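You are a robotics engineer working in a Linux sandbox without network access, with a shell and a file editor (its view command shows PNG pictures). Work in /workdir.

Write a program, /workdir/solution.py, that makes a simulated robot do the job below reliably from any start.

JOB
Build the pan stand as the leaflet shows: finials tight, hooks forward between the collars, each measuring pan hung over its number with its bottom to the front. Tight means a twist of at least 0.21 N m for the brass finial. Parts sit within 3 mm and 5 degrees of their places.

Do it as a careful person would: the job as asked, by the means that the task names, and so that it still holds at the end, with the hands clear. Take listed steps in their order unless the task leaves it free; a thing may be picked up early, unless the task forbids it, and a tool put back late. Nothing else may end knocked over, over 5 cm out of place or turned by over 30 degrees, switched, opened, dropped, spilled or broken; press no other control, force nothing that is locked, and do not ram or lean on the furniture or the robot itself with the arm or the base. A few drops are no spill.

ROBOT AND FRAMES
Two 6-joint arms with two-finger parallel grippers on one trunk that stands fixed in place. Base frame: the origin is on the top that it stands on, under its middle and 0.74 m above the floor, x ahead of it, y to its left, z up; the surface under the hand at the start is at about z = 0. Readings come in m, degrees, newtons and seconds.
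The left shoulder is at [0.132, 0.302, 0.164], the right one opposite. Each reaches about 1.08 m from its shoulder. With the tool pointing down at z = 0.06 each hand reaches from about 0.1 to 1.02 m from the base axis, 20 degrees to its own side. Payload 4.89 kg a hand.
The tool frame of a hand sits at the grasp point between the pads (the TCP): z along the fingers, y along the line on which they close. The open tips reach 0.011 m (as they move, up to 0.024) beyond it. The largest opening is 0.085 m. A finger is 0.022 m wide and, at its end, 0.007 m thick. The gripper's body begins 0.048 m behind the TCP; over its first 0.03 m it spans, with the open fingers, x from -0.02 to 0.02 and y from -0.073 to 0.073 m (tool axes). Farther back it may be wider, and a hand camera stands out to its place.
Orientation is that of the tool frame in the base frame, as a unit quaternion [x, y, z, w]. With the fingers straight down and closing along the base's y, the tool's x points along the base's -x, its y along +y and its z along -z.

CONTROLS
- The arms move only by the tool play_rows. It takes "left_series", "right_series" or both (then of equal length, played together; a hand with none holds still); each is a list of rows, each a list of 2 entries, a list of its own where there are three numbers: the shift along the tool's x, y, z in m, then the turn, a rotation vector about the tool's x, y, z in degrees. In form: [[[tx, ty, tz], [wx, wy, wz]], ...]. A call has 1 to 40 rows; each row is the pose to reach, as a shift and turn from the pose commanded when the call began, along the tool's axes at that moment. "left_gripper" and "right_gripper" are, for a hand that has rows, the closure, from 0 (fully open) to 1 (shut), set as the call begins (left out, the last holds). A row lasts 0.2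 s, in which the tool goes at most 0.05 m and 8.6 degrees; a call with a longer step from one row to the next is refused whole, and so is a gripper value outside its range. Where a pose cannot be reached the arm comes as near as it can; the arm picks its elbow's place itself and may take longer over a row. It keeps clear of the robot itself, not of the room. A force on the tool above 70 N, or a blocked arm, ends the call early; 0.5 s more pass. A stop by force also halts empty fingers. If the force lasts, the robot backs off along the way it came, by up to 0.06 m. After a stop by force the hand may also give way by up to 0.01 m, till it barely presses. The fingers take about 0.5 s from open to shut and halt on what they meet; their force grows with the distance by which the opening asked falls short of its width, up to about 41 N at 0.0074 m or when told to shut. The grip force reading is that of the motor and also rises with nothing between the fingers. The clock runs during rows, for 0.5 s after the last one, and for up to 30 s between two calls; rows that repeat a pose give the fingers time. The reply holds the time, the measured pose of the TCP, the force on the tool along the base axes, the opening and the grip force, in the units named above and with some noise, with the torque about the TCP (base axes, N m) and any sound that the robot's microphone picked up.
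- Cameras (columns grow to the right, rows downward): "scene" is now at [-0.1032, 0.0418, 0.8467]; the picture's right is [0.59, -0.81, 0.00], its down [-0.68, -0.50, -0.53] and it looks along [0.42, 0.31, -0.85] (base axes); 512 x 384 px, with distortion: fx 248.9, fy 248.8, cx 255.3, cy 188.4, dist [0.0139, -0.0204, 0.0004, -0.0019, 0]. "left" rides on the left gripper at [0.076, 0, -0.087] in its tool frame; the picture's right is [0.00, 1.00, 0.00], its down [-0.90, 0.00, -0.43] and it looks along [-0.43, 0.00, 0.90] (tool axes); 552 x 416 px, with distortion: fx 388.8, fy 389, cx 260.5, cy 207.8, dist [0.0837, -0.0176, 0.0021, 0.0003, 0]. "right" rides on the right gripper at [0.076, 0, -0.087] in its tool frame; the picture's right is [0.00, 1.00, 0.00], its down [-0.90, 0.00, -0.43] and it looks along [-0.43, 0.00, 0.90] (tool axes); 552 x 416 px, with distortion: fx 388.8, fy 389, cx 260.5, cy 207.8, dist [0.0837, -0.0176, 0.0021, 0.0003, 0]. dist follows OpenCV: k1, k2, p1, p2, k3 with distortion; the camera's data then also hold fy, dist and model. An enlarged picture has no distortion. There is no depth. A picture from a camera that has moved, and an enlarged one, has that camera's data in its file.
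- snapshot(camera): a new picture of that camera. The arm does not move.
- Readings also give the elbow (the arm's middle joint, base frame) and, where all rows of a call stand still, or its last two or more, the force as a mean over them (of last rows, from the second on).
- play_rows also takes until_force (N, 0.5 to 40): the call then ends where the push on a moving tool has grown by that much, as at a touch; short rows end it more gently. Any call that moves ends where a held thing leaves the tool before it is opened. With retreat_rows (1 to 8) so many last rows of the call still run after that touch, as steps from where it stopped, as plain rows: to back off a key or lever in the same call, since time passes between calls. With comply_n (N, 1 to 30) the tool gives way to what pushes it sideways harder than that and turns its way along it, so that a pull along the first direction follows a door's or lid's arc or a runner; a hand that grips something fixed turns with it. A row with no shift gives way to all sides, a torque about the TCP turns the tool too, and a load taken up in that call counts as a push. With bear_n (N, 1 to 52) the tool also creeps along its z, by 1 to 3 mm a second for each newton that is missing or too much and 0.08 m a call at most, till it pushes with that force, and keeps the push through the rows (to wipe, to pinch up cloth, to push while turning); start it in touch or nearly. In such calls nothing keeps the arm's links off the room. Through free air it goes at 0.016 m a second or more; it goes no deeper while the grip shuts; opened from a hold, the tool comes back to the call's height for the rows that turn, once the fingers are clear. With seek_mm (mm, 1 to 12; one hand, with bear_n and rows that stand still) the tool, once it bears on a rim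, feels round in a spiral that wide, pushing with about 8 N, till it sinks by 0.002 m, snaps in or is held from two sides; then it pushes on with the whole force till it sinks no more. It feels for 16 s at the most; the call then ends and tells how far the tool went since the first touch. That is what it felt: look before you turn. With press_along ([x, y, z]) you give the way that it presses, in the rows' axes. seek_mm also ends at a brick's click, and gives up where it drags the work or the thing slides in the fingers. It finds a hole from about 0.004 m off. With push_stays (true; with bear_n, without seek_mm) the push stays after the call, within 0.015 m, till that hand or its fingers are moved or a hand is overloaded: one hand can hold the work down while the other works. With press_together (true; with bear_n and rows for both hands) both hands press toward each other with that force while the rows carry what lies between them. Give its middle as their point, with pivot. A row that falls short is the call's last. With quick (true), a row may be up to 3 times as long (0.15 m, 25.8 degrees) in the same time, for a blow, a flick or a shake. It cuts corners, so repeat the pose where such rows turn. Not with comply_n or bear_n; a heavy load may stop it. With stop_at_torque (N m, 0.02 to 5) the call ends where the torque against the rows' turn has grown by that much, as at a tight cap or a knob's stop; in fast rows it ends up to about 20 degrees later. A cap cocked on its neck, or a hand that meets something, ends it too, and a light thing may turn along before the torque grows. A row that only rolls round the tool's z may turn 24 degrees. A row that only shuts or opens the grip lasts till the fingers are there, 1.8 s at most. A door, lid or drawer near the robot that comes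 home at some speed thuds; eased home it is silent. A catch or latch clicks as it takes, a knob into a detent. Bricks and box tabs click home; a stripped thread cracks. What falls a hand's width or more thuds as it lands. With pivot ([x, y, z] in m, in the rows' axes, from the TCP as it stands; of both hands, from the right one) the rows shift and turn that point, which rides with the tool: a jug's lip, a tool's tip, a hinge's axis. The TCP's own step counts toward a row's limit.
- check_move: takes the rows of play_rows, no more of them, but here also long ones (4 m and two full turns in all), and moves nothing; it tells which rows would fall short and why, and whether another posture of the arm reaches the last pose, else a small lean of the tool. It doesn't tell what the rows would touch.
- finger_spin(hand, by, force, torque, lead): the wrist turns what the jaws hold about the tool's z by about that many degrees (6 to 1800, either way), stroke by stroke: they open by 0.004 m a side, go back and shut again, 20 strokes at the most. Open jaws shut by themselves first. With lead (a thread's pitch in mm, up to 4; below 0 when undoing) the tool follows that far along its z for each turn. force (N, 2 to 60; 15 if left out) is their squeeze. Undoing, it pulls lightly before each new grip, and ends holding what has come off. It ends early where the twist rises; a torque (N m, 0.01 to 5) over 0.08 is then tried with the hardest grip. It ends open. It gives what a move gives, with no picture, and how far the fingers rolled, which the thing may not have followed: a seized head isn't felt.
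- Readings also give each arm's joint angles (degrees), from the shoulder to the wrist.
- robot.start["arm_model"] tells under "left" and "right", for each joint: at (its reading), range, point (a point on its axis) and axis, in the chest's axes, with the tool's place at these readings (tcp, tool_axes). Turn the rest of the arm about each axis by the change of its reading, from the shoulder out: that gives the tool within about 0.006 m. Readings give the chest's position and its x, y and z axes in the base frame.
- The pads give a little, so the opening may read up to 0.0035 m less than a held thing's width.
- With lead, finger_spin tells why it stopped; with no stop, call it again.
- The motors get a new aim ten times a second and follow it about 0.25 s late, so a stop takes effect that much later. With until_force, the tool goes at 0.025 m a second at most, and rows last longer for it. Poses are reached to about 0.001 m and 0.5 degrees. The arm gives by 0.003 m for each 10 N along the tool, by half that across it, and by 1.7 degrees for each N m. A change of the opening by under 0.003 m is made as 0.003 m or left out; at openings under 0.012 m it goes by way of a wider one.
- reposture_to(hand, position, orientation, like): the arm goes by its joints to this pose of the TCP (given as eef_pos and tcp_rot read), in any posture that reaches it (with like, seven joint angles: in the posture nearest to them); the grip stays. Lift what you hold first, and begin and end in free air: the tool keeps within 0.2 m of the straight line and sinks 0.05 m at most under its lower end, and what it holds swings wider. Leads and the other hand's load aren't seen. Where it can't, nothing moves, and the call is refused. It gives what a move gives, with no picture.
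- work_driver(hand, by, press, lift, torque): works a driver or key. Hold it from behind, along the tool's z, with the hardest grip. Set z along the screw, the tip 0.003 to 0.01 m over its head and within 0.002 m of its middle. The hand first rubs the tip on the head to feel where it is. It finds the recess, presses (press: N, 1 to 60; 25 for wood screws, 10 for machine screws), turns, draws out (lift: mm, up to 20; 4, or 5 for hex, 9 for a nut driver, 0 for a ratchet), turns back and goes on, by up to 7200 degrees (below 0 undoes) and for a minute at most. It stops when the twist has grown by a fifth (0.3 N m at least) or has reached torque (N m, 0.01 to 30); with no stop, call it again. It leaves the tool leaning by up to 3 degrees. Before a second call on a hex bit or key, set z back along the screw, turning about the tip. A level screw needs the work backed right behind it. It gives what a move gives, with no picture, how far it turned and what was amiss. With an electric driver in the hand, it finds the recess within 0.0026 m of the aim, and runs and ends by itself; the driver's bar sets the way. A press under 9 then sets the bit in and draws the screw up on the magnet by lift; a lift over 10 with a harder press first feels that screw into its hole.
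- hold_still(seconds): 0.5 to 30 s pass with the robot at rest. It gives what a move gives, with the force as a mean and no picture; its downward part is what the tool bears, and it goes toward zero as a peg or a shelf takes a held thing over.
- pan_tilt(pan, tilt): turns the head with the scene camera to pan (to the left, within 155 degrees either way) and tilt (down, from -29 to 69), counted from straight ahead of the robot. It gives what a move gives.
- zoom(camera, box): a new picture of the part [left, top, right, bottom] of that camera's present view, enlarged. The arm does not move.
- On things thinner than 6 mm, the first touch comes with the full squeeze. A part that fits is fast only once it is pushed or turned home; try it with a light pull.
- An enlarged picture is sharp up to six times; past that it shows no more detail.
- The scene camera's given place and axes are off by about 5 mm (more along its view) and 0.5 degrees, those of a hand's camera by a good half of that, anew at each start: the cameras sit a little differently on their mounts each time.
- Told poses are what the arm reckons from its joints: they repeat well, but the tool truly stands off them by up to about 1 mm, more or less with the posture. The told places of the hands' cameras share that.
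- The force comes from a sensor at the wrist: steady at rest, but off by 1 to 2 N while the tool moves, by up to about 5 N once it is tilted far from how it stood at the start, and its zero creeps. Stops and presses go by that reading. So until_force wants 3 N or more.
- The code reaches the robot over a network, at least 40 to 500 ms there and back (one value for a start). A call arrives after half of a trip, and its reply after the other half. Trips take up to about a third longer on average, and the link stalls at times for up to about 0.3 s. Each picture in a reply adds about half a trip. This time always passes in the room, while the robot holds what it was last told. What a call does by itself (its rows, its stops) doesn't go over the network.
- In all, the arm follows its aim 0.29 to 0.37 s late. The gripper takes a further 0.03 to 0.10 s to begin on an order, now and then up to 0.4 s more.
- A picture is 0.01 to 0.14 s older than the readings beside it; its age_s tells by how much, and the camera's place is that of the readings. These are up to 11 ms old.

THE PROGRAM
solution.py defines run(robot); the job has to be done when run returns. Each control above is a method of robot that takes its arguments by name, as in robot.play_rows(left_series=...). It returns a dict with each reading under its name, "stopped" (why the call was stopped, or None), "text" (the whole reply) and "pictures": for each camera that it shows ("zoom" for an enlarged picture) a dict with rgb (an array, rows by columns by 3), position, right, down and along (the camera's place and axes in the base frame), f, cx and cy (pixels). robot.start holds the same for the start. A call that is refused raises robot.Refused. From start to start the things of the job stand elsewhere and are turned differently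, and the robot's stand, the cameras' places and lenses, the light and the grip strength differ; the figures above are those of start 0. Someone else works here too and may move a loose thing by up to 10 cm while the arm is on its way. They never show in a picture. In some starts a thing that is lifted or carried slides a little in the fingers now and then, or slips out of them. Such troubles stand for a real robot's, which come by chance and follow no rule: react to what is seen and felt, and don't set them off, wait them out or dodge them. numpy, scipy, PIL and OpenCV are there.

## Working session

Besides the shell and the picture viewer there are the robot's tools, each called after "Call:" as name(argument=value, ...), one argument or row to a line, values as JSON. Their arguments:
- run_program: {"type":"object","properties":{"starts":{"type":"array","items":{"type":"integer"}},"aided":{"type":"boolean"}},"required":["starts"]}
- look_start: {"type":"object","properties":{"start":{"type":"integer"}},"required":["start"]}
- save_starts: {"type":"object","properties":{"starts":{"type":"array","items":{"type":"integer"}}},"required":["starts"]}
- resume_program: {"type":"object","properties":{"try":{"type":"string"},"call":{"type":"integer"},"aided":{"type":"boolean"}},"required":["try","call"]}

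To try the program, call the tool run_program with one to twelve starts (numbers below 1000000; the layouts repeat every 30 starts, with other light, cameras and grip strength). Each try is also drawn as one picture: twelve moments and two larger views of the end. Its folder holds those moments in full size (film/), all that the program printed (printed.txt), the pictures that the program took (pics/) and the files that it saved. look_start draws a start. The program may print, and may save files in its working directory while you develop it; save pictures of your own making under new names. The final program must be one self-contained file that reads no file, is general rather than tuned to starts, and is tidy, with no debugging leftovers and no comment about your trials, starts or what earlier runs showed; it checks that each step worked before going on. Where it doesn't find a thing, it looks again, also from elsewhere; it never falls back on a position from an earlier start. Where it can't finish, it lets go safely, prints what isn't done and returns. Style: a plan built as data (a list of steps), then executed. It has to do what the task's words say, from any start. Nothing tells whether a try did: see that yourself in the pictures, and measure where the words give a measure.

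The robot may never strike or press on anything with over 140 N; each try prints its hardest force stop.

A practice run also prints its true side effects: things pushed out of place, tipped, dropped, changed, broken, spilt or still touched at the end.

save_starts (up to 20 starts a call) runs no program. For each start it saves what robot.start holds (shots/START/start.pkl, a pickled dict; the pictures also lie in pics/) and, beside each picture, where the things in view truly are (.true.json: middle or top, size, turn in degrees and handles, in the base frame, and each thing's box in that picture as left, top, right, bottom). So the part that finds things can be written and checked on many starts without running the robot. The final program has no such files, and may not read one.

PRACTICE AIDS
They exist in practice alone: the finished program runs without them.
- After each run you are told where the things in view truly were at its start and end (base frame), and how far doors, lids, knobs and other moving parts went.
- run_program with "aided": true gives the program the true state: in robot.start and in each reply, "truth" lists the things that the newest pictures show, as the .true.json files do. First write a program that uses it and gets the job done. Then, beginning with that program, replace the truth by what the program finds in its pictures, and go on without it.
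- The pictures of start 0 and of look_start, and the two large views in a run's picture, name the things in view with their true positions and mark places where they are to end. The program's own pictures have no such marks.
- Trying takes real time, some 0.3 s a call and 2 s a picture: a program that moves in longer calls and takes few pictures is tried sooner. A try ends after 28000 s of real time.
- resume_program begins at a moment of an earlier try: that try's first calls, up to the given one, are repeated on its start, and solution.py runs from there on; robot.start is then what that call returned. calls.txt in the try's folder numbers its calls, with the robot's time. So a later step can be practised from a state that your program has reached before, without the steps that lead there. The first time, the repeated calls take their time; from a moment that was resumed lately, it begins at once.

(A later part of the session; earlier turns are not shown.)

```bash
cd /workdir && cat src/20_kinematics.py src/30_motion.py
```

```text
# ---------------------------------------------------------------- the left arm's model

CAMERA = Pose([0.076, 0, -0.087], np.array([[0, 1, 0], [-0.9026, 0, -0.4305], [-0.4305, 0, 0.9026]]).T)
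JOINTS = [0, 1, 3, 4, 5, 6]


class Kinematics:
    """Joint angles to poses and back, and the arm's bulk as a set of balls."""

    def __init__(self, start):
        model, chest = start['arm_model']['left'], np.array(start['chest position'])
        self.at = np.array(model['at'])[JOINTS]
        self.limits = np.array(model['range'])[JOINTS]
        self.points = np.array(model['point'])[JOINTS] + chest
        self.axes = unit(np.array(model['axis'])[JOINTS])
        axes = Rotation.from_matrix(np.array(model['tool_axes']).T).as_matrix()
        self.tool = Pose(np.array(model['tcp']) + chest, axes)
        base, shoulder, elbow, wrist, knuckle, flange = self.points
        side = -self.axes[1]
        self.offset = (knuckle - base) @ side
        upper, fore = (v - side * (v @ side) for v in (elbow - shoulder, wrist - elbow))
        self.upper, self.fore = np.linalg.norm(upper), np.linalg.norm(fore)
        self.link = abs((flange - knuckle) @ self.axes[4])
        self.hand = (self.tool.p - knuckle) @ axes[:, 2]
        centre = self.tool.p - self.hand * axes[:, 2]
        links = [(0, balls(base - 0.12 * Z, base + 0.02 * Z, 0.066)),
                 (1, balls(shoulder - 0.08 * side, shoulder + 0.018 * side, 0.064)),
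                 (1, balls(shoulder, shoulder + upper, 0.05)),
                 (2, balls(elbow + 0.01 * side, elbow + 0.14 * side, 0.062)),
                 (2, balls(elbow, wrist, 0.044)),
                 (2, balls(wrist, wrist, 0.066)),
                 (3, balls(wrist - 0.028 * side, wrist + 0.128 * side, 0.047)),
                 (4, balls(knuckle - 0.25 * (centre - knuckle), centre, 0.046)),
                 (4, balls(centre - 0.02 * axes[:, 2], centre + 0.09 * axes[:, 2], 0.045))]
        self.link_of = np.concatenate([np.full(len(b), k) for k, b in links])
        self.arm = np.vstack([b for _, b in links])
        self.palm = np.vstack([balls([0, 0, -0.14], [0, 0, -0.085], 0.04),
                               balls([0, -0.053, -0.066], [0, 0.053, -0.066], 0.022),
                               balls([0.04, 0, -0.13], [0.076, 0, -0.1], 0.014),
                               balls([0.081, -0.008, -0.098], [0.081, 0.008, -0.098], 0.026)])

    def frames(self, q):
        """For rows of joint angles, how each link is turned and shifted from the model's stance."""
        q = np.radians(np.atleast_2d(q) - self.at)
        R, t, out = np.tile(np.eye(3), (len(q), 1, 1)), np.zeros((len(q), 3)), []
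        for k in range(6):
            r = Rotation.from_rotvec(q[:, k, None] * self.axes[k]).as_matrix()
            t = t + np.einsum('nij,nj->ni', R, self.points[k] - r @ self.points[k])
            R = R @ r
            out.append((R, t))
        return out

    def poses(self, q):
        return [Pose(t, R) @ self.tool for R, t in zip(*self.frames(q)[5])]

    def solve(self, pose):
        """The joint angles for a pose with the elbow up, or None."""
        base, z = self.points[0], pose.R[:, 2]
        centre = pose.p - self.hand * z - base
        far = np.hypot(*centre[:2])
        if far < self.offset + 0.03:
            return None
        heading = np.arctan2(centre[1], centre[0]) + np.arcsin(self.offset / far)
        out = np.array([np.cos(heading), np.sin(heading), 0])
        left = np.cross(Z, out)
        link = unit(np.cross(z, left))
        wrist = centre - self.link * link
        reach = np.hypot(wrist @ out, wrist[2])
        bend = (reach ** 2 - self.upper ** 2 - self.fore ** 2) / (2 * self.upper * self.fore)
        if abs(bend) > 0.97:
            return None
        elbow = np.arccos(bend)
        lift = np.arctan2(wrist @ out, wrist[2]) - np.arctan2(self.fore * np.sin(elbow), self.upper + self.fore * bend)
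        q = np.degrees([-heading, lift, elbow, lift + elbow + np.arctan2(link[2], link @ out),
                        np.arccos(-z @ left), np.arctan2(-link @ pose.R[:, 1], -link @ pose.R[:, 0])])
        inside = np.all(q > self.limits[:, 0] + 4) and np.all(q < self.limits[:, 1] - 4)
        return q if inside and 15 < q[4] < 165 else None

    def clearance(self, q, obstacles, load=None):
        """The least room (m, up to 0.05) between the arm, with what it carries, and the obstacles or itself."""
        frames = self.frames(q)
        hand = self.palm if load is None else np.vstack([self.palm, load])
        model = np.vstack([self.arm, np.c_[self.tool @ hand[:, :3], hand[:, 3]]])
        link_of = np.r_[self.link_of, np.full(len(hand), 5)]
        at = np.concatenate([np.einsum('nij,mj->nmi', R, model[link_of == k, :3]) + t[:, None]
                             for k, (R, t) in enumerate(frames)], axis=1)
        radius, room = model[:, 3], np.full(len(at), 0.05)
        middle = at.mean(0)
        sweep = np.linalg.norm(at - middle, axis=-1).max(0) + radius + 0.05
        for solid in obstacles:
            near = (link_of > 0) & (solid.distance(middle) < sweep)
            if near.any():
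                room = np.minimum(room, (solid.distance(at[:, near]) - radius[near]).min(1))
        for a, b in ((link_of <= 1, link_of >= 3), (link_of == 2, link_of == 5)):
            apart = np.linalg.norm(at[:, a, None] - at[:, None, b], axis=-1) - radius[a, None] - radius[b]
            room = np.minimum(room, apart.min((1, 2)))
        return room


# ---------------------------------------------------------------- moving the left arm

FULL_OPENING = 0.0853
ROOM = 0.012
GIVE = np.array([0.00015, 0.00015, 0.0003])


def finger_tip(opening):
    """How far the finger tips reach beyond the TCP at an opening."""
    return float(np.interp(opening, [0, 0.02, 0.04, 0.06, 0.075, FULL_OPENING],
                           [0.024, 0.0237, 0.022, 0.0186, 0.0147, 0.011]))


def finger_balls(opening):
    y, tip, rods = opening / 2, finger_tip(opening), []
    for s in (-1, 1):
        rods += [balls([x, s * (y + 0.0036), tip - 0.004], [x, s * (y + 0.0036), tip - 0.024], 0.004) for x in (-0.0075, 0, 0.0075)]
        rods += [balls([x, s * (y + 0.007), tip - 0.028], [x, s * (y + 0.007), tip - 0.038], 0.007) for x in (-0.005, 0.005)]
        rods += [balls([0, s * (y + 0.014), tip - 0.042], [0, s * (y + 0.021), -0.05], 0.014)]
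    return np.vstack(rods)


def eased(count):
    """Shares of a way, slow at both ends."""
    return (1 - np.cos(np.pi * np.arange(1, count + 1) / count)) / 2


class Hand:
    """The left hand: readings, straight moves, and planned moves that keep off the obstacles."""

    def __init__(self, robot, obstacles):
        self.robot, self.obstacles = robot, obstacles
        self.kin = Kinematics(robot.start)
        self.load = None
        self.read(robot.start)
        self.aim = self.pose

    def read(self, reply):
        self.reply = reply
        self.pose = Pose(reply['left_eef_pos'], Rotation.from_quat(reply['left_tcp_rot']).as_matrix())
        self.q = np.array(reply['left_joint angles'])[JOINTS]
        self.opening = reply['left_opening']
        self.force, self.torque = np.array(reply['left_wrist_force']), np.array(reply['left_torque'])
        return reply

    def play(self, poses, opening=None, **options):
        """Plays poses as rows. Returns why it stopped early, or None."""
        if opening is not None:
            options['left_gripper'] = float(np.clip(1 - opening / FULL_OPENING, 0, 1))
        for k in range(0, len(poses), 40):
            way = [self.aim] + poses[k:k + 40]
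            steps = [self.aim.inv() @ pose for pose in way[1:]]
            rows = [[s.p.tolist(), Rotation.from_matrix(s.R).as_rotvec(degrees=True).tolist()] for s in steps]
            reply = self.read(self.robot.play_rows(left_series=rows, **options))
            self.aim = way[-1]
            if 'bear_n' in options:
                self.aim = self.pose @ Pose(-GIVE * (self.force @ self.pose.R))
            elif 'out of reach' in reply['text']:
                self.aim = self.pose
            elif reply['stopped']:
                passed = [a.toward(b, s) for a, b in zip(way, way[1:]) for s in np.linspace(0, 1, 9)]
                self.aim = min(passed, key=lambda pose: np.dot(pose.gap(self.pose), [1, 0.001]))
                if self.aim.gap(self.pose)[0] > 0.003:
                    self.aim = self.pose
            if self.load is not None and (self.opening < 0.002 or 'left the tool' in reply['text']):
                raise Slipped('what was held has slipped out of the fingers')
            if reply['stopped']:
                return reply['stopped']
        return None

    def line(self, goal, speed=0.1, **options):
        """Moves straight to a pose."""
        far, degrees = self.aim.gap(goal)
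        count = int(np.ceil(np.pi / 2 * max(far / (0.2 * speed), degrees / 7, 0.6)))
        return self.play([self.aim.toward(goal, s) for s in eased(count)] + [goal], **options)

    def grip(self, opening):
        """Drives the fingers toward an opening and returns the opening that they reach."""
        self.play([self.aim] * 3, opening=opening)
        return self.opening

    def route(self, goal, opening=None):
        """Joint angles to pass on the way to a pose, or None if no way with room is found."""
        end = self.kin.solve(goal)
        if end is None:
            return None
        obstacles, bulk = self.obstacles(), finger_balls(self.opening if opening is None else opening)
        if self.load is not None:
            bulk = np.vstack([bulk, self.load])
        first, last = self.kin.clearance([self.q, end], obstacles, bulk)
        if last < 0.002:
            return None

        def variants(pose, q):
            out = [q]
            for z, x in itertools.product((pose.p[2], pose.p[2] + 0.06, 0.22, 0.3, 0.34), (0, 0.42, 0.48, 0.55)):
                if pose.p[2] <= z <= 0.34:
                    other = self.kin.solve(Pose([max(x, pose.p[0]), pose.p[1], z], pose.R))
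                    if other is not None and all(np.abs(other - o).max() > 1 for o in out):
                        out.append(other)
            return out

        known = {}

        def free(a, b):
            key = (a.tobytes(), b.tobytes())
            if key not in known:
                q = np.linspace(a, b, int(np.abs((b - a) * [1, 1, 1, 0.6, 0.6, 0.5]).max() / 1.5) + 2)
                need = np.full(len(q), ROOM)
                for edge, room in ((self.q, first), (end, last)):
                    need = np.minimum(need, room - 0.001 + 0.0006 * np.abs(q - edge).max(1))
                known[key] = bool(np.all(self.kin.clearance(q, obstacles, bulk) >= need))
            return known[key]

        ways = [[self.q, a, b, end] for a in variants(self.pose, self.q) for b in variants(goal, end)]
        ways.sort(key=lambda way: np.linalg.norm(np.diff(way, axis=0)[:, :5], axis=1).sum())
        for way in ways:
            if free(way[0], way[1]) and free(way[2], way[3]) and free(way[1], way[2]):
                return way
        return None

    def go(self, goal, speed=0.2, opening=None):
        """Moves to a pose by a way that keeps off all that is known."""
        way = self.route(goal, opening)
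        if way is None:
            raise Trouble('no free way to %s' % goal)
        poses = []
        for a, b in zip(way, way[1:]):
            if np.abs(b - a).max() > 1e-6:
                along = self.kin.poses(np.linspace(a, b, 13))
                far, degrees = 12 * np.max([u.gap(v) for u, v in zip(along, along[1:])], axis=0)
                count = int(np.ceil(np.pi / 2 * max(far / (0.2 * speed), degrees / 7.5, 1)))
                poses += self.kin.poses(a + np.outer(eased(count), b - a))
        stopped = self.play(poses[:-1] + [goal, goal], opening)
        if stopped:
            raise Trouble(stopped)
        for _ in range(3):
            far, degrees = self.pose.gap(goal)
            if far < 0.0012 and degrees < 0.55:
                return
            self.aim = self.pose
            self.line(goal, 0.05)
        if self.pose.gap(goal)[0] > 0.004:
            raise Trouble('the arm fell short of %s' % goal)
```

```bash
cd /workdir && cat src/40_vision.py src/50_parts.py
```

```text
# ---------------------------------------------------------------- pictures

class View:
    """A picture, its camera's pose, and the solids that stand in the way.

    With a twin, only those edges count that the twin has at the same pixels."""

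    def __init__(self, picture, pose=None, screens=()):
        axes = Rotation.from_matrix(np.array([picture[k] for k in ('right', 'down', 'along')]).T).as_matrix()
        self.pose, self.screens = pose or Pose(picture['position'], axes), list(screens)
        self.f = np.array([picture['f'], picture.get('fy', picture['f'])])
        self.centre = np.array([picture['cx'], picture['cy']])
        self.dist = np.array(picture.get('dist', np.zeros(5)), float)
        self.rgb, self.twin = np.asarray(picture['rgb']), None
        self.size = np.array(self.rgb.shape[1::-1])
        smooth = cv2.GaussianBlur(self.rgb.astype(np.float32), (0, 0), 0.7)
        self.slopes = [cv2.Scharr(smooth, -1, *d, scale=1 / 32) for d in ((1, 0), (0, 1))]
        self.grain = max(float(np.median(np.linalg.norm(self.slopes[0], axis=2))), 0.7)

    def project(self, points, pose=None):
        """Pixels of points; those far outside the picture all land off it."""
        seen = (pose or self.pose).inv() @ points
        xy = seen[..., :2] / np.maximum(seen[..., 2:], 1e-4)
        x, y = np.moveaxis(np.clip(xy, -1.1, 1.1), -1, 0)
        (k1, k2, p1, p2, k3), r2 = self.dist, x * x + y * y
        gain = 1 + r2 * (k1 + r2 * (k2 + r2 * k3))
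        bent = np.stack([x * gain + 2 * p1 * x * y + p2 * (r2 + 2 * x * x),
                         y * gain + 2 * p2 * x * y + p1 * (r2 + 2 * y * y)], -1)
        return bent * self.f + self.centre

    def inside(self, pixels, margin=3):
        return np.all((pixels >= margin) & (pixels <= self.size - 1 - margin), axis=-1)

    def sample(self, image, pixels):
        return cv2.remap(image, pixels.astype(np.float32), None, cv2.INTER_LINEAR, borderMode=cv2.BORDER_REPLICATE)

    def edges(self, shape, pose):
        """The rows of the shape's outline that are in view, their pixels, the normals there,
        and by how many pixels an edge may lie off them and still count as met."""
        eye = pose.inv() @ self.pose.p
        far = max(min(solid.distance(eye) for solid in shape), 0.05)
        rows = outline(shape, eye, 4 * far / self.f[0])
        points = pose @ rows[:, :3]
        pixels = self.project(points)
        along = self.project(points + 1e-4 * rows[:, 3:6] @ pose.R.T) - pixels
        length, scale = np.linalg.norm(along, axis=1), self.f[0] / np.linalg.norm(points - self.pose.p, axis=1)
        keep = self.inside(pixels) & (length > 5e-6 * scale)
        for screen in self.screens:
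            keep &= ~screen.hides(points, self.pose.p)
        normals = along[keep, ::-1] * [1, -1] / length[keep, None]
        return rows[keep], pixels[keep], normals, np.maximum(0.00025 * scale[keep], 1)

    def steps(self, pixels, normals, reach):
        """Offsets along the normals at which the picture has a like edge, and how clear each is (0 to 1)."""
        offsets = np.arange(-np.ceil(reach) - 1, np.ceil(reach) + 1.5)
        at = pixels[:, None] + offsets[:, None] * normals[:, None]
        gx, gy = (self.sample(slope, at) for slope in self.slopes)
        nx, ny = normals[:, 0, None, None], normals[:, 1, None, None]
        across, along = np.linalg.norm(gx * nx + gy * ny, axis=2), np.linalg.norm(gx * ny - gy * nx, axis=2)
        a, b, c = across[:, :-2], across[:, 1:-1], across[:, 2:]
        peak = (b > a) & (b >= c) & self.inside(at[:, 1:-1], 1)
        strength = np.maximum(b - 1.5 * along[:, 1:-1] - self.grain, 0) * peak
        clear = (strength / (strength + 4 * self.grain)).astype(np.float32)
        if self.twin:
            clear = np.minimum(clear, cv2.dilate(self.twin.steps(pixels, normals, reach)[1], np.ones((1, 3))))
        return offsets[1:-1] + peak * (a - c) / np.minimum(2 * (a + c - 2 * b), -1e-6), clear


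def agreement(view, shape, pose):
    """For each visible point of a shape's outline, the number of its solid and how well (0 to 1) an edge meets it."""
    rows, pixels, normals, leeway = view.edges(shape, pose)
    if not len(rows):
        return np.zeros((0, 2))
    offsets, clear = view.steps(pixels, normals, 3 * leeway.max())
    return np.c_[rows[:, 6], (clear * np.exp(-0.25 * (offsets / leeway[:, None]) ** 2)).max(1)]


def support(views, shape, pose):
    """How well (0 to 1) the pictures bear out a shape at a pose; a piece that is amiss counts heavily."""
    piece, met = np.vstack([agreement(view, shape, pose) for view in views]).T
    if len(piece) < 15:
        return 0.0
    count = np.bincount(piece.astype(int))
    share = np.bincount(piece.astype(int), met) / np.maximum(count, 1)
    return float(np.exp(np.average(np.log(share + 0.02), weights=np.sqrt(count))))


def settle(starts, slope, offsets, clear, blurs):
    """Draws several states onto the nearest edges and returns the one that meets most.

    slope says how each outline point moves with the state, offsets and clear what edges lie across it."""
    states, slope, offsets, clear = (np.array(a, np.float32) for a in (starts, slope, offsets, clear))
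    products = (slope[:, :, None] * slope[:, None]).reshape(len(slope), -1)
    for k, blur in enumerate(blurs):
        miss = offsets - (states @ slope.T)[..., None]
        weight = clear ** 2 * np.exp(-0.5 * np.minimum((miss / blur) ** 2, 60))
        best = weight.argmax(2)[..., None]
        miss, weight = (np.take_along_axis(a, best, 2)[..., 0] for a in (miss, weight))
        merit = np.sqrt(weight).sum(1) - 0.002 * len(slope) * (states ** 2).sum(1)
        keep = np.argsort(-merit)[:max(len(states) * 2 // 3, 1) if k else None]
        states, miss, weight = states[keep], miss[keep], weight[keep]
        trust = weight / (blur ** 2 + 4 * miss ** 2)
        normal = (trust @ products).reshape(-1, *states.shape[1:] * 2) + np.eye(states.shape[1], dtype=np.float32)
        states = states + np.linalg.solve(normal, ((trust * miss) @ slope - states)[..., None])[..., 0]
    return states[0]


def fit(views, shape, guess, slack, mount_slack=None, spreads=(1, 0.3, 0, 0), frame=None):
    """The pose near a guess at which a shape's edges lie on those in the pictures.

    slack says how far it may be off (mm, degrees) along and about the base's axes, or those of a frame.
    With mount_slack the cameras' poses get one shared correction too, which is left in the views."""
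    pose = frame or Pose(guess.p)
    local = pose.inv() @ guess
    shape = [solid.placed(local) for solid in shape]
    slack = np.r_[slack, np.zeros(6) if mount_slack is None else mount_slack]
    ways, cameras = np.diag(slack)[slack > 0], [view.pose for view in views]
    state, dice = np.zeros(len(ways)), np.random.default_rng(0)
    for spread in spreads:
        found = []
        for view, camera in zip(views, cameras):
            now = state @ ways
            rows, pixels, normals, leeway = view.edges(shape, pose.nudged(now[:6]))
            if spread:
                rows, pixels, normals, leeway = (a[::1 + len(a) * len(views) // 600] for a in (rows, pixels, normals, leeway))
            if not len(rows):
                continue
            moved = [view.project(pose.nudged(s[:6]) @ rows[:, :3], camera.nudged(s[6:])) for s in now + 0.001 * ways]
            slope = ((moved - pixels) * normals).sum(2).T / 0.001
            reach = np.minimum(4 * leeway + 2 * spread * np.linalg.norm(slope, axis=1), 110)
            offsets, clear = view.steps(pixels, normals, reach.max())
            clearest = np.argsort(-clear * (np.abs(offsets) < reach[:, None]), axis=1)[:, :8]
            offsets, clear = (np.take_along_axis(a, clearest, 1) for a in (offsets, clear))
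            found.append((slope / leeway[:, None], (offsets + (slope @ state)[:, None]) / leeway[:, None], clear))
        if not found:
            break
        starts = state + spread * dice.normal(size=(1 + int(160 * spread), len(ways)))
        starts[0] = state
        state = settle(starts, *(np.vstack(a) for a in zip(*found)),
                       (6, 4, 3, 2, 1.5, 1.2, 1, 1) if spread else (1.5, 1.2, 1, 1, 1))
        for view, camera in zip(views, cameras):
            view.pose = camera.nudged((state @ ways)[6:])
    return pose.nudged((state @ ways)[:6]) @ local


def finger_screens(tool, opening):
    """What the fingers hide from the hand's camera."""
    y, tip = opening * 500, finger_tip(opening) * 1000
    solids = [block([-12, s * (y - 1), tip + 1], [12, s * (y + 9), tip - 45]) for s in (-1, 1)]
    solids += [block([-15, s * (y + 2), tip - 12], [15, s * (y + 15), tip - 70]) for s in (-1, 1)]
    solids += [block([-20, s * (y + 4), tip - 32], [20, s * (y + 35), tip - 70]) for s in (-1, 1)]
    return [solid.placed(tool) for solid in solids]


TURNS = 12


def edge_maps(views, xs, ys, z):
    """For each of TURNS directions, how clearly the pictures show such an edge near each cell of a level."""
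    fine = [np.linspace(a[0], a[-1], 2 * len(a) - 1) for a in (xs, ys)]
    grid = np.stack([*np.meshgrid(*fine, indexing='ij'), np.full([len(a) for a in fine], z)], -1)
    maps = np.zeros((TURNS, len(xs), len(ys)), np.float32)
    for view in views:
        pixels = view.project(grid)
        seen = view.inside(pixels)
        if not seen.any():
            continue
        level = cv2.GaussianBlur(view.sample(view.rgb, pixels).astype(np.float32), (0, 0), 0.8)
        gy, gx = (cv2.Scharr(level, -1, *d, scale=1 / 32) for d in ((1, 0), (0, 1)))
        c, s = (gx * gx - gy * gy).sum(2), 2 * (gx * gy).sum(2)
        size = np.hypot(c, s) + 1e-6
        strength = np.maximum(np.sqrt(size) - view.grain, 0) * seen
        clear = strength / (strength + 5 * view.grain)
        for k in range(TURNS):
            cos, sin = float(np.cos(2 * np.pi * k / TURNS)), float(np.sin(2 * np.pi * k / TURNS))
            like = clear * np.maximum(-(c * cos + s * sin) / size, 0) ** 4
            maps[k] = np.maximum(maps[k], cv2.dilate(like, np.ones((3, 3)))[::2, ::2])
    return maps - 0.7 * cv2.blur(maps.mean(0), (5, 5))


def scan(views, shape, centre, reach, yaws, cell, count=4):
    """The likeliest level poses of a shape, seen from above, within reach (along x, y) of a centre."""
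    rows = outline(shape, 50 * Z, 1.5 * cell)
    rows = rows[np.abs(rows[:, 5]) < 0.8]
    levels = np.round(rows[:, 2] / (3 * cell))
    pad = int(np.hypot(*rows[:, :2].T).max() / cell) + 2
    nx, ny = (int(r / cell) for r in np.broadcast_to(reach, 2))
    xs, ys = (c + cell * np.arange(-n - pad, n + pad + 1) for c, n in zip(centre, (nx, ny)))
    scores = np.zeros((len(yaws), 2 * nx + 1, 2 * ny + 1), np.float32)
    for level in np.unique(levels):
        part = rows[levels == level]
        maps = edge_maps(views, xs, ys, centre[2] + part[:, 2].mean())
        for score, yaw in zip(scores, yaws):
            cells = np.round(part[:, :3] @ turn(Z, yaw).T / cell).astype(int) + pad
            kinds = np.round((np.degrees(np.arctan2(part[:, 4], part[:, 3])) + yaw) / 180 * TURNS).astype(int) % TURNS
            for (i, j, _), k in zip(cells, kinds):
                score += maps[k, i:i + 2 * nx + 1, j:j + 2 * ny + 1]
    found = []
    for _ in range(count):
        k, i, j = np.unravel_index(scores.argmax(), scores.shape)
        found.append(flat([xs[i + pad], ys[j + pad], centre[2]], yaws[k]))
        scores[np.abs(wrap(np.array(yaws) - yaws[k])) < 20, max(i - 4, 0):i + 5, max(j - 4, 0):j + 5] = -np.inf
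    return found


# ---------------------------------------------------------------- the parts (shapes in mm, places in m)

def square(x, y, half, low, high):
    return block([x - half, y - half, low], [x + half, y + half, high])


def circle(centre, radius, axis=Z):
    return rod(centre, centre, radius, axis)


def mat(a, b):
    return [block([-a, -b, 12], [a, b, 12]), block([-a - 3, -b - 3, 0], [a + 3, b + 3, 11.9], drawn=False)]


def pan(radius, depth):
    """Origin in the middle of the bottom's outside, z out of it, x along the handle."""
    ring, face = radius + HANDLE, 3 - depth
    return [circle([0, 0, 0], radius - 0.7), rod([0, 0, -depth], [0, 0, -0.8], radius),
            block([radius - 1, -5.5, -depth + 0.1], [ring - 8, 5.5, face - 0.1]),
            rod([ring, 0, -depth], [ring, 0, face], 10.7), circle([ring, 0, face], 6.7)]


HANDLE = 51.9
SOCKETS = (-160, 160)
FLOOR = 0.0213
SEATS = (-108, -36, 36, 108)
WIRE = np.array([[10.5, 0, -14.7], [10.5, 0, -42], [21.1, 0, -49.8], [36.1, 0, -37.6]])
PANS = {'25 ml pan': (19.5, 24.1), '40 ml pan': (22.4, 28.7), '60 ml pan': (25.4, 32.8), '80 ml pan': (28.6, 34.5)}

FOOT_MARKS = [block([34, -145, 22.2], [54.2, 145, 22.2])] + \
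             [s for y in SOCKETS for s in (square(0, y, 14.1, 22, 47), square(0, y, 9.6, 47, 47))]
FOOT = [block([-59.7, -184.5, 0], [59.7, 184.5, 21.5])] + FOOT_MARKS
POST = [square(0, 0, 8, 0, 200), rod([0, 0, 199], [0, 0, 220.4], 3.95), circle([0, 0, 222], 3)]
BAR = [block([-6.85, -171.8, -6.85], [6.85, 171.8, 6.85])] + \
      [block([-8.75, y + d - 1.7, -8.75], [8.75, y + d + 1.7, 8.75]) for y in SEATS for d in (-10.5, 10.5)]
HOLES = [circle([0, y, z], 4.9) for y in SOCKETS for z in (-7, 7)] + [block([-7, -172, -7], [7, 172, 7], drawn=False)]
FINIAL = [rod([0, 0, 0], [0, 0, 12], 13.8, drawn=False), circle([0, 0, 14.8], 13.05), ball([0, 0, 24], 7.75),
          rod([0, 0, 14], [0, 0, 19], 5.6, drawn=False)]
HOOK = [block([-9.4, -6.8, -2.2], [9.4, 6.8, 0]), block([7.3, -6.7, -23], [9.3, 6.7, -0.5]),
        block([-9.3, -6.7, -15.5], [-7.3, 6.7, -0.5])] + [rod(a, b, 2) for a, b in zip(WIRE, WIRE[1:])]
HOOK_BOARD = mat(135, 115) + [block([-7, -108, 59], [7, 108, 73])] + [square(-100, y, 14, 12, 36) for y in (-50, 50)]
PAN_BOARD = mat(165, 110)
RAIL_BOARD = mat(30, 185) + [block([-25, y - 5, 12], [25, y + 5, 18]) for y in (-72, 72)]


class Part:
    """A thing on the table: its shape, how it is told from others, how it can lie, and where it is."""

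    def __init__(self, name, shape, telling=None, enough=0.4, levels=(0,), yaws=range(-40, 41, 2), cell=0.004,
                 slack=(8, 8, 1, 0.3, 0.3, 3)):
        self.name, self.shape, self.telling, self.enough = name, shape, telling, enough
        self.levels, self.yaws, self.cell, self.slack = levels, list(yaws), cell, slack
        self.top = max(solid.pose.p[2] + solid.half[2] for solid in shape)
        self.base = self.local = None
        self.fallen, self.rivals = False, []

    @property
    def pose(self):
        return self.base.pose @ self.local if self.base else self.local

    @pose.setter
    def pose(self, pose):
        self.local = self.base.pose.inv() @ pose if self.base else pose

    def rest(self, base, local):
        """Lets the part ride on another one (or on none) at a pose in that one's frame."""
        self.base, self.local = base, local

    def solids(self, pose=None):
        return [solid.placed(pose or self.pose) for solid in self.shape if solid.half.min() > 0]

    def score(self, views, pose):
        whole = support(views, self.shape, pose)
        return whole if self.telling is None else min(whole, support(views, self.telling, pose))


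def kit():
    """All the things of the job, by name."""
    parts = [Part('foot', FOOT, slack=(8, 8, 0, 0, 0, 3)), Part('hook board', HOOK_BOARD, enough=0.35), Part('pan board', PAN_BOARD, enough=0.6),
             Part('rail board', RAIL_BOARD),
             Part('rail', BAR, enough=0.3, levels=(0.009, 0.027), yaws=np.arange(-90, 90, 1.5), cell=0.002,
                  slack=(8, 8, 8, 3, 3, 3))]
    parts += [Part('post %d' % k, POST, enough=0.35, levels=(0.012,), yaws=range(-45, 45, 6), cell=0.001,
                   slack=(2, 2, 0, 1.5, 1.5, 3)) for k in (1, 2)]
    parts += [Part('finial %d' % k, FINIAL, enough=0.45, levels=(0.012, 0), yaws=[0], cell=0.002,
                   slack=(5, 5, 0, 0, 0, 0)) for k in (1, 2)]
    parts += [Part('hook %d' % k, HOOK, enough=0.25, levels=(0.075,), yaws=range(-20, 21, 4), cell=0.001,
                   slack=(2, 4, 0, 0.3, 1, 2)) for k in (1, 2, 3, 4)]
    pans = [Part(name, pan(*size), pan(*size)[:2], 0.38, (size[1] / 1000 + 0.012, size[1] / 1000), range(0, 360, 4),
                 0.002, (5, 5, 0, 0, 0, 4)) for name, size in PANS.items()]
    for part in pans:
        part.rivals = [other for other in pans if other is not part]
    return {part.name: part for part in parts + pans}
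```

```bash
cd /workdir && cat src/60_bench.py src/70_handling.py
```

```text
# ---------------------------------------------------------------- knowing where things are

def camera_over(point, distance, lean=0.0, side=0.0, roll=0.0):
    """The tool pose whose camera looks at a point from above, leaning toward a side (degrees from +x)."""
    camera = Pose(point + distance * Z, turn(Z, roll) @ np.array([Y, X, -Z]).T)
    return camera.turned(turn(Z, side) @ Y, lean, point) @ CAMERA.inv()


class Bench:
    """The hand, its camera, and all that is known about the things on the table."""

    def __init__(self, robot):
        self.robot, self.parts = robot, kit()
        self.foot, self.rail = self.parts['foot'], self.parts['rail']
        self.fixtures = [block([-900, -2000, -900], [900, 2000, 0]), block([-160, -40, 0], [0, 40, 900]),
                         block([-900, 0, 720], [100, 2000, 800]), block([200, -900, 0], [900, -315, 900])]
        self.wall = self.held = self.grip = self.origin = None
        self.overviews = []
        self.hand = Hand(robot, self.obstacles)
        self.lens = View(robot.start['pictures']['left'])
        self.mount = self.hand.pose.inv() @ self.lens.pose

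    def obstacles(self, but=()):
        placed = [part for part in self.parts.values() if part.pose is not None and part not in (self.held, *but)]
        return self.fixtures + [solid for part in placed for solid in part.solids()]

    def room(self, tool, opening, but=()):
        """The room round the arm at a pose. The fingers may come closer than the rest."""
        q = self.hand.kin.solve(tool)
        if q is None:
            return -1.0
        obstacles, fingers = self.obstacles(but), finger_balls(opening)
        centres = tool @ fingers[:, :3]
        gap = min((solid.distance(centres) - fingers[:, 3]).min() for solid in obstacles)
        return float(min(self.hand.kin.clearance(q, obstacles)[0], 0.008 + 4 * gap))

    def look(self, at=None):
        """A picture from the hand's camera, enlarged round some points if they are given."""
        tool = self.hand.pose
        if at is None:
            picture = self.robot.snapshot(camera='left')['pictures']['left']
        else:
            pixels = self.lens.project(at, tool @ self.mount)
            low, high = pixels.min(0), pixels.max(0)
            half = self.lens.size / 2 * np.clip(((high - low + 24) / self.lens.size).max(), 0.25, 0.98)
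            middle = np.clip((low + high) / 2, half, self.lens.size - half)
            picture = self.robot.zoom(camera='left', box=np.r_[middle - half, middle + half].round().tolist())['pictures']['zoom']
        view = View(picture, tool @ self.mount, finger_screens(tool, self.hand.opening))
        view.tool = tool
        return view

    def look_from(self, tools):
        """A picture from the first of some tool poses that the arm can get to, or None."""
        for tool in tools:
            if self.room(tool, self.hand.opening) > ROOM and self.hand.route(tool):
                self.hand.go(tool)
                return self.look()
        return None

    def look_at(self, point, distance, roll=0.0):
        """A picture of a place, from as nearly above as the arm can get, or None."""
        leans = [(0, 0)] + list(itertools.product((15, 28, 42), (0, -45, -90, 45, 90, 180)))
        return self.look_from(camera_over(np.array(point, float), distance, *lean, roll) for lean in leans)

    def refit(self, part, views, slack=None):
        """Brings a part's pose up to date if the pictures show it about there."""
        pose = fit(views, part.shape, part.pose, slack or part.slack)
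        if part.score(views, pose) < part.enough or self.outdone(part, views, pose):
            return False
        part.pose = pose
        return True

    def floor(self, point):
        """The height of the board or the table under a point."""
        boards = [part for name, part in self.parts.items() if 'board' in name and part.pose is not None]
        return 0.012 * any(board.solids()[0].distance(np.array([*point[:2], 0.006])) < 0 for board in boards)

    def outdone(self, part, views, pose):
        """Whether the same kind of part in another size fits a place better."""
        for other in part.rivals:
            guess = pose.shifted((other.levels[0] - part.levels[0]) * max(pose.R[2, 2], 0) * Z)
            if other.score(views, fit(views, other.shape, guess, part.slack, spreads=(0.4, 0, 0))) > part.score(views, pose):
                return True
        return False

    def spot(self, part, views, centre, reach):
        """Searches pictures for a part within reach of a place."""
        twins = [other.pose.p for other in self.parts.values()
                 if other.shape is part.shape and other is not part and other.pose is not None]
        guesses = [guess for z in part.levels
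                   for guess in scan(views, part.shape, [*centre[:2], z], reach, part.yaws, part.cell)]
        poses = [fit(views, part.shape, guess, part.slack, spreads=(0.4, 0, 0)) for guess in guesses]
        poses = [pose for pose in poses if all(np.linalg.norm(pose.p - twin) > 0.012 for twin in twins)]
        scores = np.array([part.score(views, pose) for pose in poses])
        afloat = [len(part.levels) > 1 and abs(pose.p[2] - min(part.levels) - self.floor(pose.p)) > 0.008 for pose in poses]
        for k in np.argsort(0.1 * np.array(afloat) - scores):
            if scores[k] >= part.enough and not self.outdone(part, views, poses[k]):
                part.pose = poses[k]
                return True
        return False

    def search(self, part, centre=None, reach=0.15):
        """Looks for a part round a place (its last one if none is given), from one side after another."""
        centre = np.array([*(part.pose.p if centre is None else centre)[:2], part.levels[0] + part.top])
        distance = 0.42 - centre[2] if part.cell > 0.001 else 0.2
        for offset in ((0.04, 0, 0), (0.12, 0, 0), (0.02, 0.11, 0), (0.02, -0.11, 0), (-0.06, 0, 0)):
            view = self.look_at(centre + np.array(offset) * distance / 0.4, distance)
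            if view and self.spot(part, [view], centre, reach):
                return view
        raise Trouble('the %s is not to be seen' % part.name)

    def park_right_arm(self):
        start = self.robot.start
        here = Pose(start['right_eef_pos'], Rotation.from_quat(start['right_tcp_rot']).as_matrix())
        way = ([0.48, -0.45, 0.33] - here.p) @ here.R
        reply = self.robot.play_rows(right_series=[[(way * s).tolist(), [0, 0, 0]] for s in eased(28)])
        if reply['right_eef_pos'][1] > -0.43:
            raise Trouble('the right arm is still in the way')

    def find_wall(self):
        """The wall behind the robot meets the table in a dark line."""
        xs, ys = np.arange(-0.42, -0.16, 0.002), np.arange(-0.55, -0.1, 0.005)
        grid = np.stack([*np.meshgrid(xs, ys, indexing='ij'), np.zeros((len(xs), len(ys)))], -1)
        for pan in (-110, -125, -95):
            self.robot.pan_tilt(pan=pan, tilt=69)
            view = View(self.robot.snapshot(camera='scene')['pictures']['scene'])
            shade = np.median(view.sample(view.rgb, view.project(grid)).mean(2), axis=1)
            dip = 1 - shade[7:-7] / np.minimum(shade[:-14], shade[14:])
            if dip.max() > 0.1:
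                self.wall = xs[7 + dip.argmax()] + 0.004
                self.fixtures.append(block([-900, -2000, 0], [self.wall * 1000, 2000, 2000]))
                self.robot.pan_tilt(pan=32, tilt=52)
                return
        raise Trouble('the wall behind the arm is not to be seen')

    def survey(self):
        """Finds the boards and the foot, and on the boards the parts."""
        parts, x = self.parts, self.wall + 0.63
        views = [view for view in (self.look_at([x, y, 0], 0.42) for y in (0.4, 0.14)) if view]
        self.find(parts['hook board'], views, [x, 0.12], 0.2)
        board = parts['hook board']
        for k, y in enumerate((0.05, -0.05), 1):
            parts['post %d' % k].rest(board, Pose([-0.1, y, 0.012]))
        for k, y in enumerate((-0.072, -0.024, 0.024, 0.072), 1):
            parts['hook %d' % k].rest(board, Pose([0, y, 0.075]))
        for k, y in enumerate((-0.05, 0.05), 1):
            self.find(parts['finial %d' % k], views, board.pose @ [0.095, y, 0], 0.05)
        views += [view for view in (self.look_at(p, 0.42) for p in ([x + 0.1, 0.5, 0], [x, 0.8, 0])) if view]
        self.find(self.foot, views, [x - 0.08, 0.47], (0.16, 0.22))
        self.find(self.rail, views, [x + 0.08, 0.5], (0.15, 0.22))
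        self.find(parts['rail board'], views, [x + 0.08, self.foot.pose.p[1]], (0.1, 0.12))
        self.find(parts['pan board'], views, [x, 0.82], 0.2)
        board = parts['pan board'].pose
        edge = [board.p[0] - 0.205, 0.54, 0]
        self.fixtures += [block([-120, 0, 0], [0, 1000, 300]).placed(Pose(edge, turn(Y, -25))),
                          block([-600, 0, 0], [-125, 1000, 272]).placed(Pose(edge))]
        for name in PANS:
            self.find(parts[name], views, board.p, (0.22, 0.18))
        self.overviews = views

    def find(self, part, views, centre, reach):
        if not self.spot(part, views, centre, reach):
            self.search(part, centre, np.add(reach, 0.08))

    def calibrate(self):
        """Learns how the camera really sits on the hand, from pictures of a socket with the hand rolled."""
        for y in (-0.16, 0.16, -0.16):
            place = self.foot.pose @ [0.05, 0.62 * y, 0]
            place[0] = max(place[0], self.wall + 0.6)
            stances = [(0.25, -10), (0.25, 110), (0.15, 140), (0.15, 30), (0.15, -80), (0.25, -130)]
            views = [self.look_from(Pose(place + (z + up) * Z + out * X, down(yaw)) for up in (0, 0.05) for out in (0, 0.05))
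                     for z, yaw in stances]
            views = [view for view in views if view]
            if len(views) < 4:
                continue
            every, pose = views + self.overviews, self.foot.pose
            pose = fit(every, FOOT, pose.levelled(), [5, 5, 0, 0, 0, 1], [3, 3, 6, 0.4, 0.4, 0.4], (1, 0.5, 0.2))
            pose = fit(every, FOOT_MARKS, pose, [3, 3, 0, 0, 0, 1], [3, 3, 3, 0.4, 0.4, 0.4], (0.1, 0, 0))
            if min(support([view], FOOT_MARKS, pose) for view in views) > 0.4:
                self.mount, self.foot.pose = views[0].tool.inv() @ views[0].pose, pose
                for name, part in self.parts.items():
                    if 'board' in name:
                        part.pose = part.pose.levelled()
                        self.refit(part, self.overviews, self.foot.slack)
                    elif part.base is None and part is not self.foot:
                        self.refit(part, self.overviews)
                return
            self.overviews = [self.search(self.foot)]
        raise Trouble('the pictures of the foot do not agree')


# ---------------------------------------------------------------- taking and carrying

HOVER = 0.06


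def backed(tool, by):
    return tool @ Pose(-by * Z)


class Handler(Bench):
    """Takes parts up, carries them and lets them go."""

    def choose(self, part, grips, goals=(), but=()):
        """Of some grips (the tool's pose in a part's frame, the opening), the first with ample room
        to take the part and to bring it to its goals."""
        rooms = []
        for grip, opening in grips:
            tool = part.pose @ grip
            room = min(self.room(tool, opening, [part]), self.room(backed(tool, HOVER), opening), 0.016)
            if room > 0:
                room = min([room] + [self.room(goal @ grip, opening, [part, *but]) for goal in goals])
            if room == 0.016 and self.hand.route(backed(tool, HOVER), opening):
                return grip, opening
            rooms.append(room * (room < 0.016))
        for k in np.argsort(-np.array(rooms), kind='stable')[:6]:
            grip, opening = grips[k]
            if rooms[k] > 0.008 and self.hand.route(backed(part.pose @ grip, HOVER), opening):
                return grip, opening
        return None

    def reach(self, part, grips, goals=(), but=(), slack=None):
        """Brings the open fingers round a part, looking on the way whether it is still there."""
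        hand = self.hand
        for _ in range(5):
            choice = self.choose(part, grips(), goals, but)
            if choice is None:
                raise Trouble('no room to take the %s' % part.name)
            grip, opening = choice
            hand.go(backed(part.pose @ grip, HOVER), opening=opening)
            before, views = part.pose, [self.look()]
            if not self.refit(part, views, slack):
                if not self.spot(part, views, part.pose.p, 0.02):
                    self.search(part)
                continue
            if part.pose.gap(before)[0] > 0.008:
                continue
            hand.line(backed(part.pose @ grip, 0.03))
            views.append(self.look())
            if self.refit(part, views[1:], slack) and self.refit(part, views, slack):
                tool = part.pose @ grip
                hand.line(backed(tool, 0.025), 0.05)
                hand.line(tool, 0.03, until_force=6)
                if hand.pose.gap(tool)[0] < 0.003:
                    return choice
            hand.line(backed(hand.aim, HOVER))
        raise Trouble('the fingers did not get round the %s' % part.name)

    def take(self, part, grips, width, goals=(), but=(), lift=0.05, slack=None):
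        """Takes a part and lifts it; afterwards self.grip is its pose in the hand."""
        hand = self.hand
        if self.held is part:
            return
        for _ in range(3):
            grip, opening = self.reach(part, grips, goals, but, slack)
            if -0.0035 < hand.grip(0) - width < 0.002:
                self.origin = part.pose
                self.hold(part, grip.inv())
                hand.line(hand.aim.shifted(lift * Z), 0.04)
                return
            hand.grip(opening)
            hand.line(backed(hand.aim, HOVER))
        raise Trouble('the %s would not be gripped' % part.name)

    def shift(self, part, grips, width, places):
        """Sets a part down at the first of some places that one of the grips allows."""
        for place in places:
            if self.choose(part, grips(), [place]):
                self.take(part, grips, width, [place])
                self.hand.go(place.shifted(0.02 * Z) @ self.grip.inv())
                self.lower(place, 4)
                self.let_go(width + 0.016)
                part.pose = place
                return
        raise Trouble('there is no place to set the %s down' % part.name)

    def drag(self, part, grips, width, goal):
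        """Slides a part over the table toward a pose and looks where it has got to."""
        hand = self.hand
        _, opening = self.reach(part, lambda: grips)
        if abs(hand.grip(0) - width) < 0.004:
            self.held, self.grip = part, hand.aim.inv() @ part.pose
            self.put(goal(), 0.04)
        self.let_go(opening)
        part.pose = part.pose.levelled()
        view = self.look_at(part.pose.p, 0.38)
        if not (view and self.refit(part, [view])):
            self.search(part)

    def hold(self, part, grip):
        self.held, self.grip = part, grip
        part.rest(None, part.pose)
        self.hand.load = np.vstack([solid.bulk() for solid in part.solids(grip)])

    def forget(self):
        """Notes that the held part has fallen somewhere under the hand."""
        part, hand = self.held, self.hand
        part.pose, part.fallen = flat((hand.pose @ self.grip).p * [1, 1, 0]), True
        self.held = self.grip = hand.load = None
        hand.grip(FULL_OPENING)

    def put(self, pose, speed=0.03, **options):
        """Moves the held part straight to a pose."""
        return self.hand.line(pose @ self.grip.inv(), speed, **options)

    def lower(self, pose, force=8):
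        """Lowers the held part till it bears on something, and returns how far above a pose that is."""
        self.put(pose.shifted(-(0.003 + 0.0003 * force) * Z), 0.02, until_force=force)
        return (self.hand.pose @ self.grip).p[2] - pose.p[2]

    def put_back(self):
        """Sets the held part down where it was taken from or, with no way there, right under the hand."""
        hand, part = self.hand, self.held
        over = self.origin.shifted(0.04 * Z) @ self.grip.inv()
        if hand.route(over):
            hand.go(over, 0.12)
        here = hand.pose @ self.grip
        self.lower(here.shifted((self.origin.p[2] - here.p[2]) * Z), 5)
        self.let_go(min(hand.opening + 0.014, FULL_OPENING))
        part.fallen = part.pose.gap(self.origin)[0] > 0.005

    def let_go(self, opening, back=HOVER):
        hand = self.hand
        if self.held:
            self.held.pose = hand.pose @ self.grip
        self.held = self.grip = hand.load = None
        hand.grip(opening)
        ways = [backed(hand.aim, share * back) for share in (1, 0.85, 0.7, 0.55)]
        hand.line(next((way for way in ways if self.room(way, opening) > ROOM), ways[-1]), 0.06)

    def inspect(self, stops, depth, swing, detail=None, spin=0.3):
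        """Measures how the held part sits in the fingers and returns the pictures. It may have slid between
        the pads, by depth (mm) along the line of sight, and turned about them by swing (degrees).

        They are taken with the part at two poses, so that its edges can be told from the background's."""
        hand, part, seen = self.hand, self.held, []
        for move, stop in zip((hand.go, hand.line), stops):
            move(stop @ self.grip.inv(), 0.12)
            seen.append([self.look()] + ([] if detail is None else [self.look(hand.pose @ self.grip @ detail)]))
        views = seen[1]
        for view, twin in zip(views, seen[0]):
            view.twin = twin
        sight = hand.pose @ Pose(0.018 * Z, turn(Y, -36))
        poses = [fit(views, part.shape, (hand.pose @ self.grip).shifted(-sag * Z), (3, 0.4, depth + 150 * sag, spin, swing, spin),
                     frame=sight) for sag in (0, 0.005, 0.012, 0.02)]
        pose = max(poses, key=lambda pose: part.score(views, pose) + 0.1 * (pose is poses[0]))
        if part.score(views, pose) < 0.3:
            raise Trouble('the %s is not in the fingers as it should be' % part.name)
        self.hold(part, hand.pose.inv() @ pose)
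        views = seen[0] + seen[1]
        for view in views:
            view.twin, view.screens = None, view.screens + part.solids(view.tool @ self.grip)
        return views
```

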